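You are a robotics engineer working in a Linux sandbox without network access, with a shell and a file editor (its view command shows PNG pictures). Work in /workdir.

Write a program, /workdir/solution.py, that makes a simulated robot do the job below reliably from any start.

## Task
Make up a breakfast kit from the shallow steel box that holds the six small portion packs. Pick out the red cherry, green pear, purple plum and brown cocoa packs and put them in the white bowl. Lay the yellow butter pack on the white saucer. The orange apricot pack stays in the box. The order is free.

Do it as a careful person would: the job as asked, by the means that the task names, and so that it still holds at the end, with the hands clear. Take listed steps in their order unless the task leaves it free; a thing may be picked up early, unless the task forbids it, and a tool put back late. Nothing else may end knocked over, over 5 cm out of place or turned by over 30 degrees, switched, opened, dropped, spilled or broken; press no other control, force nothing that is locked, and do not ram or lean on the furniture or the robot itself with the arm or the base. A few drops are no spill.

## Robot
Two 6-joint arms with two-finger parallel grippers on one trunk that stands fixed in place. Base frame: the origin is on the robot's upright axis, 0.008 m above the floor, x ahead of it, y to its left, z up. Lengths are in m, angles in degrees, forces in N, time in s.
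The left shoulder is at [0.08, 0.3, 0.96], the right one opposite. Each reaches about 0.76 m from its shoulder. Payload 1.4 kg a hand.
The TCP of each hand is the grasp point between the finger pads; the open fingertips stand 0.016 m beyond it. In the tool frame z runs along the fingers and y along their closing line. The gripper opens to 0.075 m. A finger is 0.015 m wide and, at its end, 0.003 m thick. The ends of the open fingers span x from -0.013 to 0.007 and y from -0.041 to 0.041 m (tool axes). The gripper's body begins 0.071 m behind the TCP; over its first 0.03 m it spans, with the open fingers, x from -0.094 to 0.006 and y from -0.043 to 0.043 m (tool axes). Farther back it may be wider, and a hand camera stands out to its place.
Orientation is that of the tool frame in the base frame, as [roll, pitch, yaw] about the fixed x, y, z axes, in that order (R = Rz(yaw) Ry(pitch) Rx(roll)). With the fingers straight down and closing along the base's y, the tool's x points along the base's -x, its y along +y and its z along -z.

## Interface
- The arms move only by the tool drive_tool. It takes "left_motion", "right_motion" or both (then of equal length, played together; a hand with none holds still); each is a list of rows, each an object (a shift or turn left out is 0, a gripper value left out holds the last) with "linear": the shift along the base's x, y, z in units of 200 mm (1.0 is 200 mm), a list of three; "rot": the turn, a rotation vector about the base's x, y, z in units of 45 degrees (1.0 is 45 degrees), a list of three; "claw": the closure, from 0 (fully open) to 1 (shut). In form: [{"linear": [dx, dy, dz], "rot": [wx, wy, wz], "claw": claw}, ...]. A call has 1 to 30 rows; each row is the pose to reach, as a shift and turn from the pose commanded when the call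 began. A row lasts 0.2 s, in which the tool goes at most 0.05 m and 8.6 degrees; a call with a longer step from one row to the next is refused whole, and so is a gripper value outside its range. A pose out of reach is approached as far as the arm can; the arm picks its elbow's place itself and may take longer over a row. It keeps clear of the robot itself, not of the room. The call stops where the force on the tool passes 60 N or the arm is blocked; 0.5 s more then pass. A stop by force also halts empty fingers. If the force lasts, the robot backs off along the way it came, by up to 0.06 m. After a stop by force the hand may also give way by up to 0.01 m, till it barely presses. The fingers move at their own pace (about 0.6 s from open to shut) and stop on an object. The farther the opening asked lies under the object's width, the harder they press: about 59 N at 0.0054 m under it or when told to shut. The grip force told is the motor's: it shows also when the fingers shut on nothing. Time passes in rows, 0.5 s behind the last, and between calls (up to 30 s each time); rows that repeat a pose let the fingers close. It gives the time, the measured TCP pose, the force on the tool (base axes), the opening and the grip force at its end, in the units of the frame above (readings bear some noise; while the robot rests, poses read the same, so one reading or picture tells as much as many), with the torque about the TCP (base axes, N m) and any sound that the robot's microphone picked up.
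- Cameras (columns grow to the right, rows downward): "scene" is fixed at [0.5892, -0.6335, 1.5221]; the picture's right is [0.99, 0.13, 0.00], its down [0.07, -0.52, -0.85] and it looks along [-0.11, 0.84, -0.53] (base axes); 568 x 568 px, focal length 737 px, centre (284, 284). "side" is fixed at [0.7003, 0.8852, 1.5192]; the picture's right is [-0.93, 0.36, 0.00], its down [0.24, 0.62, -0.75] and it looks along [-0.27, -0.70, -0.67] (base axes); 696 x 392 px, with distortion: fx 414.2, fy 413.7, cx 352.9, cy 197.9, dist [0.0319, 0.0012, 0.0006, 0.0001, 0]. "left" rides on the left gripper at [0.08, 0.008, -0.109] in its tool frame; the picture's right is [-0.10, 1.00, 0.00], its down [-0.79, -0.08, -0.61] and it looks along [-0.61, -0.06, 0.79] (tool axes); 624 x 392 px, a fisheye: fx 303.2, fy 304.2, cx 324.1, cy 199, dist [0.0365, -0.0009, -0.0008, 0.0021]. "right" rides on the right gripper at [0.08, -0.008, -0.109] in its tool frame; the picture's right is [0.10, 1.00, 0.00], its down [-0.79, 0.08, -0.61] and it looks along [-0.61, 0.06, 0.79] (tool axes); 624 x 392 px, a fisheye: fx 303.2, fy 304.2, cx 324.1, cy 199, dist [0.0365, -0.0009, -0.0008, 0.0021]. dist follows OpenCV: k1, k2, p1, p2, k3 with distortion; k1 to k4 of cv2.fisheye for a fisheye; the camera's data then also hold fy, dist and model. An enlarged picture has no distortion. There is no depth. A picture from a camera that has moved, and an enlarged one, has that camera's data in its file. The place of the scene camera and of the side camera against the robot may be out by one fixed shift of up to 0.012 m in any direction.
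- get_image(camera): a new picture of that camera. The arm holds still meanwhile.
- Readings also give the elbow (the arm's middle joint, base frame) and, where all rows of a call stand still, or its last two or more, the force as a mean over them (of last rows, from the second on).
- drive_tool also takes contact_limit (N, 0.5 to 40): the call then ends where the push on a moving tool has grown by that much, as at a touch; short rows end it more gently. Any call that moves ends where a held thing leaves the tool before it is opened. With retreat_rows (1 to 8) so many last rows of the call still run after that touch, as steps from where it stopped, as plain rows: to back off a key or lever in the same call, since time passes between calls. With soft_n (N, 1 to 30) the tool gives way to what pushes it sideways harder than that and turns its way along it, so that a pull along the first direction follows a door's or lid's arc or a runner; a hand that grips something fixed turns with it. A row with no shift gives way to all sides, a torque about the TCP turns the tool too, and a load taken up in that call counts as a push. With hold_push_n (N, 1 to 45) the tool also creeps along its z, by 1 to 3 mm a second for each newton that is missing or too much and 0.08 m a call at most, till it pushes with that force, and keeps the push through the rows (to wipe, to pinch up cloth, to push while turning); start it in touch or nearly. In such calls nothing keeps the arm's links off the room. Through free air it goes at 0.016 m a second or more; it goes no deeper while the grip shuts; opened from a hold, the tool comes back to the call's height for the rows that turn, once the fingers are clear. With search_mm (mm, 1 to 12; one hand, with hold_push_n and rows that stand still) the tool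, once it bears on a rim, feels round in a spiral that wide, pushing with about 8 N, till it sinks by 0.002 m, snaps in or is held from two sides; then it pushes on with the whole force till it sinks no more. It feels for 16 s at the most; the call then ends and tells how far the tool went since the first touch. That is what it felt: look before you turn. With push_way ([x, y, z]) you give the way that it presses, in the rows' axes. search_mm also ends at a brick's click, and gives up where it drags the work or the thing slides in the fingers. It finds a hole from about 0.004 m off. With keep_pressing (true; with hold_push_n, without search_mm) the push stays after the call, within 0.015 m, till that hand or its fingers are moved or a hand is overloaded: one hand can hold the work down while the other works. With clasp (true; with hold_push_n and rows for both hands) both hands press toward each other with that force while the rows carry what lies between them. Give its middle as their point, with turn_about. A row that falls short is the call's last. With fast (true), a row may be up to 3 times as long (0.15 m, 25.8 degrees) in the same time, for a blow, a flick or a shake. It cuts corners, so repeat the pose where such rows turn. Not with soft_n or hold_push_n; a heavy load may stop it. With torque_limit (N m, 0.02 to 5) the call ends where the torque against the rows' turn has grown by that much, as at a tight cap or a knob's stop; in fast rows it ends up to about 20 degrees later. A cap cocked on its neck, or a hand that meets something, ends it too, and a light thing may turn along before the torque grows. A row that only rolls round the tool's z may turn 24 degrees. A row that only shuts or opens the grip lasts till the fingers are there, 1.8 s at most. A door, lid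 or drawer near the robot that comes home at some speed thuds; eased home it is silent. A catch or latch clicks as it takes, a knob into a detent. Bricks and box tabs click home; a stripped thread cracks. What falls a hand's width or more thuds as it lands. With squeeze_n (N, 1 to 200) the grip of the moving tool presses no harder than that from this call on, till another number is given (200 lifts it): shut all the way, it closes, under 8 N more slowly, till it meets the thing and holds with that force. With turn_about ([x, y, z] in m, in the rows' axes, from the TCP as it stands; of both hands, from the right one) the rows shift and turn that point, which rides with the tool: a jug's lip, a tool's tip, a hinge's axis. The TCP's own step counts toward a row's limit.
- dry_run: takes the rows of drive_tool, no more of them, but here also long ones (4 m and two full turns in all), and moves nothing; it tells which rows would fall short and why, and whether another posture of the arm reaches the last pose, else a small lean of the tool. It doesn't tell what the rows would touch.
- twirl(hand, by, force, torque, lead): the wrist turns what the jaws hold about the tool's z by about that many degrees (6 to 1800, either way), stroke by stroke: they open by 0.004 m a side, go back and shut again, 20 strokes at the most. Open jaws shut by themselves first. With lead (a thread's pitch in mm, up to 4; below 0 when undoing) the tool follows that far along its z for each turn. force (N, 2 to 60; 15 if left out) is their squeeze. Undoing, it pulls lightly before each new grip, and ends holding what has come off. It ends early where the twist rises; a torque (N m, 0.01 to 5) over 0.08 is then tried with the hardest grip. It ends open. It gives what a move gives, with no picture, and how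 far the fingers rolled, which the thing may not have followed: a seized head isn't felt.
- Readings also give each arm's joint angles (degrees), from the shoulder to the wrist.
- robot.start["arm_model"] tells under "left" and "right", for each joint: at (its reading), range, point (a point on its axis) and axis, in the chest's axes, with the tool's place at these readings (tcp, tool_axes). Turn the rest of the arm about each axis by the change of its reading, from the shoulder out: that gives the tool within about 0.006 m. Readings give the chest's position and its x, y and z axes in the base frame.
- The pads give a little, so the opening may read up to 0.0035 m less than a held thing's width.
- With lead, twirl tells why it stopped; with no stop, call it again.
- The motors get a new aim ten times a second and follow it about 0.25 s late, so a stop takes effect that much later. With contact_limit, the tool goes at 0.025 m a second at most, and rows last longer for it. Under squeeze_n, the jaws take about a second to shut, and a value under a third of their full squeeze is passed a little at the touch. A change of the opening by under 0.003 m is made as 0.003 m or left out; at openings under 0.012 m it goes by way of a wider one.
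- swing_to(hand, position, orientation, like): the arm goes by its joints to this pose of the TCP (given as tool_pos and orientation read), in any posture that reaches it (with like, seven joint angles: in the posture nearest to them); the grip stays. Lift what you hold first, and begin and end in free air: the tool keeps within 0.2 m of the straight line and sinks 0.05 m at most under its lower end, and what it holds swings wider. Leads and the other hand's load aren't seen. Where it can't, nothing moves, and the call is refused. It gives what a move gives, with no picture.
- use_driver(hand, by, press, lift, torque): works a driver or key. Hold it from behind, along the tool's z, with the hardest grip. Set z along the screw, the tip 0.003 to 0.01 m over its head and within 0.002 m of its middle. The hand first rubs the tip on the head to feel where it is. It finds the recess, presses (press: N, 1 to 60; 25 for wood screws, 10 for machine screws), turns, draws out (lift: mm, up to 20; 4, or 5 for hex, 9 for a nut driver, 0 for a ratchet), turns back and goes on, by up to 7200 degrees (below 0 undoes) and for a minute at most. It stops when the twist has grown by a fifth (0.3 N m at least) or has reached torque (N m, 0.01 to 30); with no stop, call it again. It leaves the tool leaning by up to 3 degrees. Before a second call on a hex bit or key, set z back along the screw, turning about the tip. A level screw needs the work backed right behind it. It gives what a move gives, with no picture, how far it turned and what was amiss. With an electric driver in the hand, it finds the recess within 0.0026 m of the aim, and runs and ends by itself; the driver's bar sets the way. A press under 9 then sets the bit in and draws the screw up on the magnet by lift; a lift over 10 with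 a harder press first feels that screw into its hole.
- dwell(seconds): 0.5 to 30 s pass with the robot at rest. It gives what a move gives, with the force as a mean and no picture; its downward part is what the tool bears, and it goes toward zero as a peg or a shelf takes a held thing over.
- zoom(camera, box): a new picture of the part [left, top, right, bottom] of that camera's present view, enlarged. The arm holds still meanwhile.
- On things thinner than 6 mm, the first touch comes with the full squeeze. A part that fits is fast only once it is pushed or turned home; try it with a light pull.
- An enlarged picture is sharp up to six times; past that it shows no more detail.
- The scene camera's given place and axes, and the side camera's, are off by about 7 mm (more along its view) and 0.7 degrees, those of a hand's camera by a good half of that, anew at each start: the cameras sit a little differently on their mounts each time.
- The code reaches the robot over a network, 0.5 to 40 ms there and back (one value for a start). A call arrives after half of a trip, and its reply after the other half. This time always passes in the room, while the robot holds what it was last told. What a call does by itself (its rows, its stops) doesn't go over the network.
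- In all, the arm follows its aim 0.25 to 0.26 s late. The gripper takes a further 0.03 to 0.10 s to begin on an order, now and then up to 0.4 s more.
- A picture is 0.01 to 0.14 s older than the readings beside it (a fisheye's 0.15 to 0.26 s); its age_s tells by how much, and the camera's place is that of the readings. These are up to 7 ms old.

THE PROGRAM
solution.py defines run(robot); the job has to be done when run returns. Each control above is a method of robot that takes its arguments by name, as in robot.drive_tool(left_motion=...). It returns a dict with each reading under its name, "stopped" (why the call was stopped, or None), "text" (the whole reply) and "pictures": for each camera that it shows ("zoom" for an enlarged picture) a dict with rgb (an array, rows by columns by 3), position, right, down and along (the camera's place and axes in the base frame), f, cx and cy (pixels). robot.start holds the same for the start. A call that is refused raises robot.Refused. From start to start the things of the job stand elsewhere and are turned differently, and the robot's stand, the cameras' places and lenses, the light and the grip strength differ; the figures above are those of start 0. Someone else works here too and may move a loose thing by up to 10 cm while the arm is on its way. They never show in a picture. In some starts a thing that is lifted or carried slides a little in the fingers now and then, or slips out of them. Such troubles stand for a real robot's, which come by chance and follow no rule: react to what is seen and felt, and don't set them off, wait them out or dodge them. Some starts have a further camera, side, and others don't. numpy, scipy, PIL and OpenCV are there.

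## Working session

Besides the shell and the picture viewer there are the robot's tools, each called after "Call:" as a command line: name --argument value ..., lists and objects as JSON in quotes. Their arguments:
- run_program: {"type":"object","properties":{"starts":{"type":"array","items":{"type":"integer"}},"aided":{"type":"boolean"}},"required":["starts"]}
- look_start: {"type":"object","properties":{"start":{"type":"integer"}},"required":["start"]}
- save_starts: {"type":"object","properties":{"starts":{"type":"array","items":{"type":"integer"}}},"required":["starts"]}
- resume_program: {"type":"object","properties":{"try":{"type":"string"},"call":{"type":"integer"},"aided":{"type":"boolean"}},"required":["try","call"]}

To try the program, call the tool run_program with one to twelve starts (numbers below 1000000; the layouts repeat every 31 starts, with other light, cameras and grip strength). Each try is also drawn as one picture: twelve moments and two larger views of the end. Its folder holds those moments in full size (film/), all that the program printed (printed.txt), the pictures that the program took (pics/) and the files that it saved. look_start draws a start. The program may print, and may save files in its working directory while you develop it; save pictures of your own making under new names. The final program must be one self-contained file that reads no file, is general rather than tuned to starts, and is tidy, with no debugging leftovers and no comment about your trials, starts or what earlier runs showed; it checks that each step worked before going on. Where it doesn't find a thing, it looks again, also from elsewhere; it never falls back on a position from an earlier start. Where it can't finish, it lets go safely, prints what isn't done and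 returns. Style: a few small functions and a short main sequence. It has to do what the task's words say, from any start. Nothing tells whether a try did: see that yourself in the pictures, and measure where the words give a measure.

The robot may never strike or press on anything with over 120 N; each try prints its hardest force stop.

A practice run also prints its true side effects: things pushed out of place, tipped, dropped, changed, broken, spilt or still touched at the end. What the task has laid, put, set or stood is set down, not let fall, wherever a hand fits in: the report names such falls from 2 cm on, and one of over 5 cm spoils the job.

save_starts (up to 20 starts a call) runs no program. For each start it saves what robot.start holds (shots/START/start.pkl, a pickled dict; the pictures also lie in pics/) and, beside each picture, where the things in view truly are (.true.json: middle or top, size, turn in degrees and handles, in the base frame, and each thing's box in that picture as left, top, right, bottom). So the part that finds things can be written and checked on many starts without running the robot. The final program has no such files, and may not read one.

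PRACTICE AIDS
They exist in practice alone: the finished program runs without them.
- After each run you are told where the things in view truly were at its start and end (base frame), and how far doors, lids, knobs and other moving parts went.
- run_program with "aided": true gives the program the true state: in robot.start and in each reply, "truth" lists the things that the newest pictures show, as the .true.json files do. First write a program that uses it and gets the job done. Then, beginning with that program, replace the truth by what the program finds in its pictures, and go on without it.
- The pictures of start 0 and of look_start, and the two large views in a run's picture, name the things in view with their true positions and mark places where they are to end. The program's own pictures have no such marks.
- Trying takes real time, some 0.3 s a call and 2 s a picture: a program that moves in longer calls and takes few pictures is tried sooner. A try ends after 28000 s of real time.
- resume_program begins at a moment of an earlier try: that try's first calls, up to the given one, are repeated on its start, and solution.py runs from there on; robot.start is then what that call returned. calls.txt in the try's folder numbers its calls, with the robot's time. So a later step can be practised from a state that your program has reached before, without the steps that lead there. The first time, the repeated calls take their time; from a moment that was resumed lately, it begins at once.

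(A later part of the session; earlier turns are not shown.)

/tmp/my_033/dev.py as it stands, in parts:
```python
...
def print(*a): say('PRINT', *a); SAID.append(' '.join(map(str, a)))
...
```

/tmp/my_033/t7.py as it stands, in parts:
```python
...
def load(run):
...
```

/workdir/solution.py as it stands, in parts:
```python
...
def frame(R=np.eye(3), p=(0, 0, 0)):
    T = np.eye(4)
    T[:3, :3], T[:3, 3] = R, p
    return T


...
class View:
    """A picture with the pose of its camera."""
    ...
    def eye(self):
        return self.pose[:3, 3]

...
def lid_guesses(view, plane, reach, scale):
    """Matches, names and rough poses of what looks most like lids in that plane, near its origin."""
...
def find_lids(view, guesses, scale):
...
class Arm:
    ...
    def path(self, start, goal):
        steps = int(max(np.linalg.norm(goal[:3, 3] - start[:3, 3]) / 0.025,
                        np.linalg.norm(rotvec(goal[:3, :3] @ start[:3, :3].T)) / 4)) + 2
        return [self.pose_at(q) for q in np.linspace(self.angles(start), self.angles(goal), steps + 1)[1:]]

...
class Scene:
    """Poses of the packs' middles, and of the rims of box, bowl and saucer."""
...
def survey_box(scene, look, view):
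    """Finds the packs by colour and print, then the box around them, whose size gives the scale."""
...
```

View /workdir/my/ends33.png

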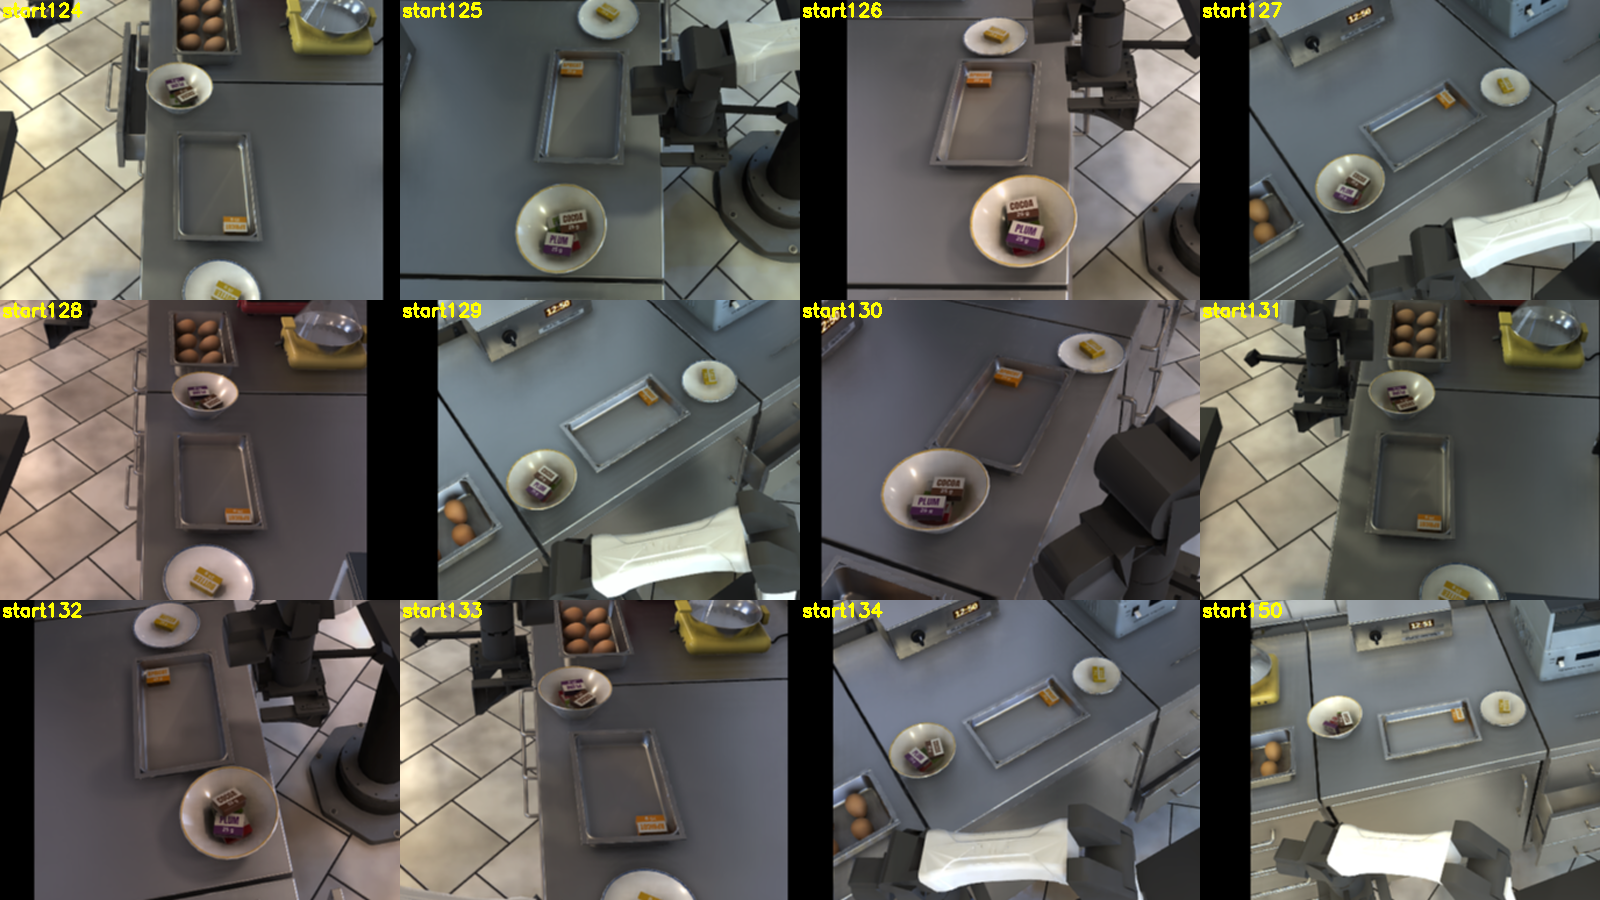

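View /workdir/my/events33.png

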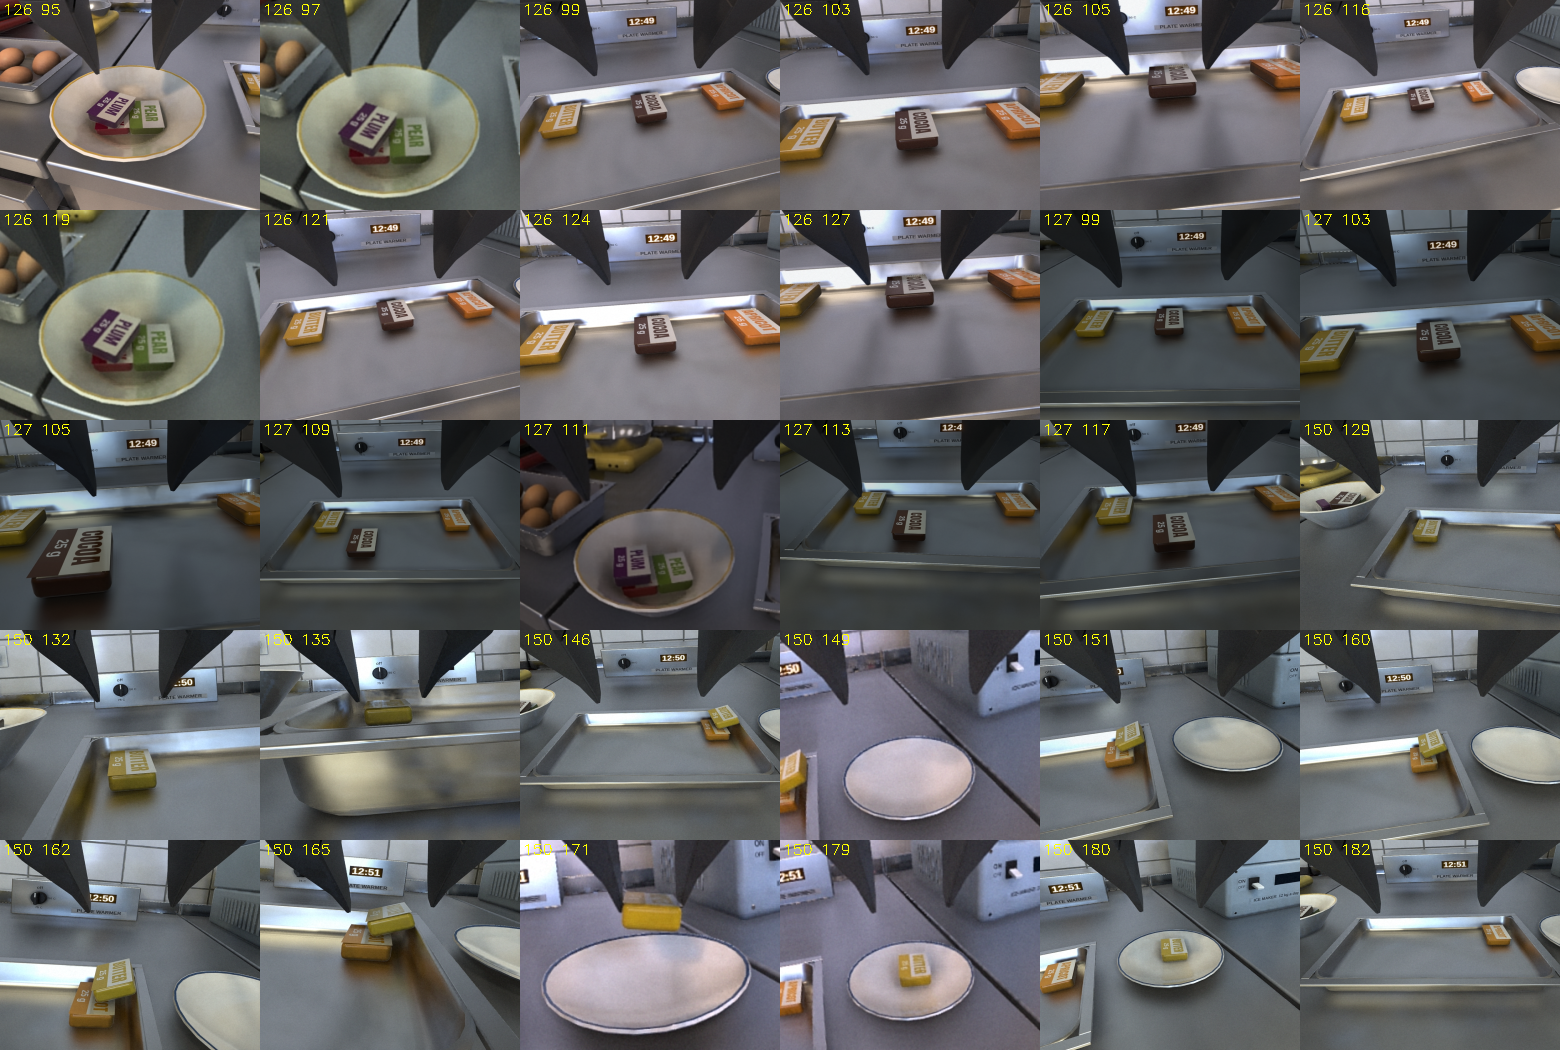

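```bash
cd /workdir && cat > my/t63.py <<'E'
import sys,json,cv2,glob,numpy as np
sys.path.insert(0,'/workdir')
from solution import *
np.set_printoptions(precision=3,suppress=True,linewidth=200)
def pic(f):
    d=json.load(open(f)); d['rgb']=cv2.imread(f[:-4]+'png')[...,::-1].copy(); return d
F=[f for f in sorted(glob.glob('runs/033_start125/pics/*.json')) if '/000' not in f]
scene=Scene(); seq=iter(F[1:]); survey_box(scene,lambda box=None: View(pic(next(seq))),View(pic(F[0])))
for f in F:
    if 'zoom' in f:
        v=View(pic(f))
        if v.eye[2]<1.25:
            l=find_lids(v,lid_guesses(v,frame(p=[0.615,0.155,0.87]),0.15,scene.scale),scene.scale)
            if l: print(f[-13:-10],*[f'{n[:3]} {l[n][:2,3]}' for n in ('plum','cocoa','butter','apricot') if n in l])
E
python3 my/t63.py; echo; grep -nE "open\(|pickle|truth|trace|imwrite|import (os|sys|json)" solution.py; grep -n "print(" solution.py; grep -nE "#" solution.py | grep -v -- "-----"; python3 -m pyflakes solution.py 2>&1 | head; cmp solution.py runs/033_start124/solution.py && echo "final = tested"
```

```text
008 plu [0.584 0.073] coc [0.663 0.149] but [0.669 0.239]
013 but [0.664 0.244]
016 coc [0.658 0.154] but [0.664 0.244]
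019
042 plu [0.581 0.074] coc [0.66 0.15] but [0.666 0.239]
045 coc [0.658 0.149] but [0.664 0.239]
048
071 plu [0.582 0.068] coc [0.661 0.144] apr [0.658 0.054]
074 plu [0.58  0.071] coc [0.66  0.146] apr [0.656 0.057]
077 plu [0.582 0.073]
099 coc [0.669 0.144] but [0.674 0.234] apr [0.666 0.055]
103 coc [0.673 0.145] but [0.678 0.235]
130 but [0.677 0.238]
133 but [0.677 0.237]
154 apr [0.662 0.052]

1073:        print(f"{what}: {setback}")
1129:    print("not done: " + "; ".join(faults) if faults else "done")
20:# The print on the six lids, one bit a pixel, in the order of INK.
34:# Usual sizes in metres; the pictures give the actual ones.
40:# Shares of a dish's radius: its flat bottom, and the part in which a pack counts as served.
44:# The left arm and its hand; the right one is its twin.
51:DEAD_BAND = np.array([0.2, 0.8, 0.5, 0.35, 0.25, 0.3])  # degrees by which each joint trails its aim
54:SQUEEZE = 20  # N: enough to hold a pack, gentle on thin plastic
55:LIKELY, SURE = 1.05, 1.35  # matches of a block's fit
56:IN_PLACE = 0.012  # a pack farther than this from where it was seen needs a new grasp
57:AT_FINGERTIPS = [170, 0, 480, 250]  # that part of the hand camera's picture
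python3.13: No module named pyflakes
final = tested
```

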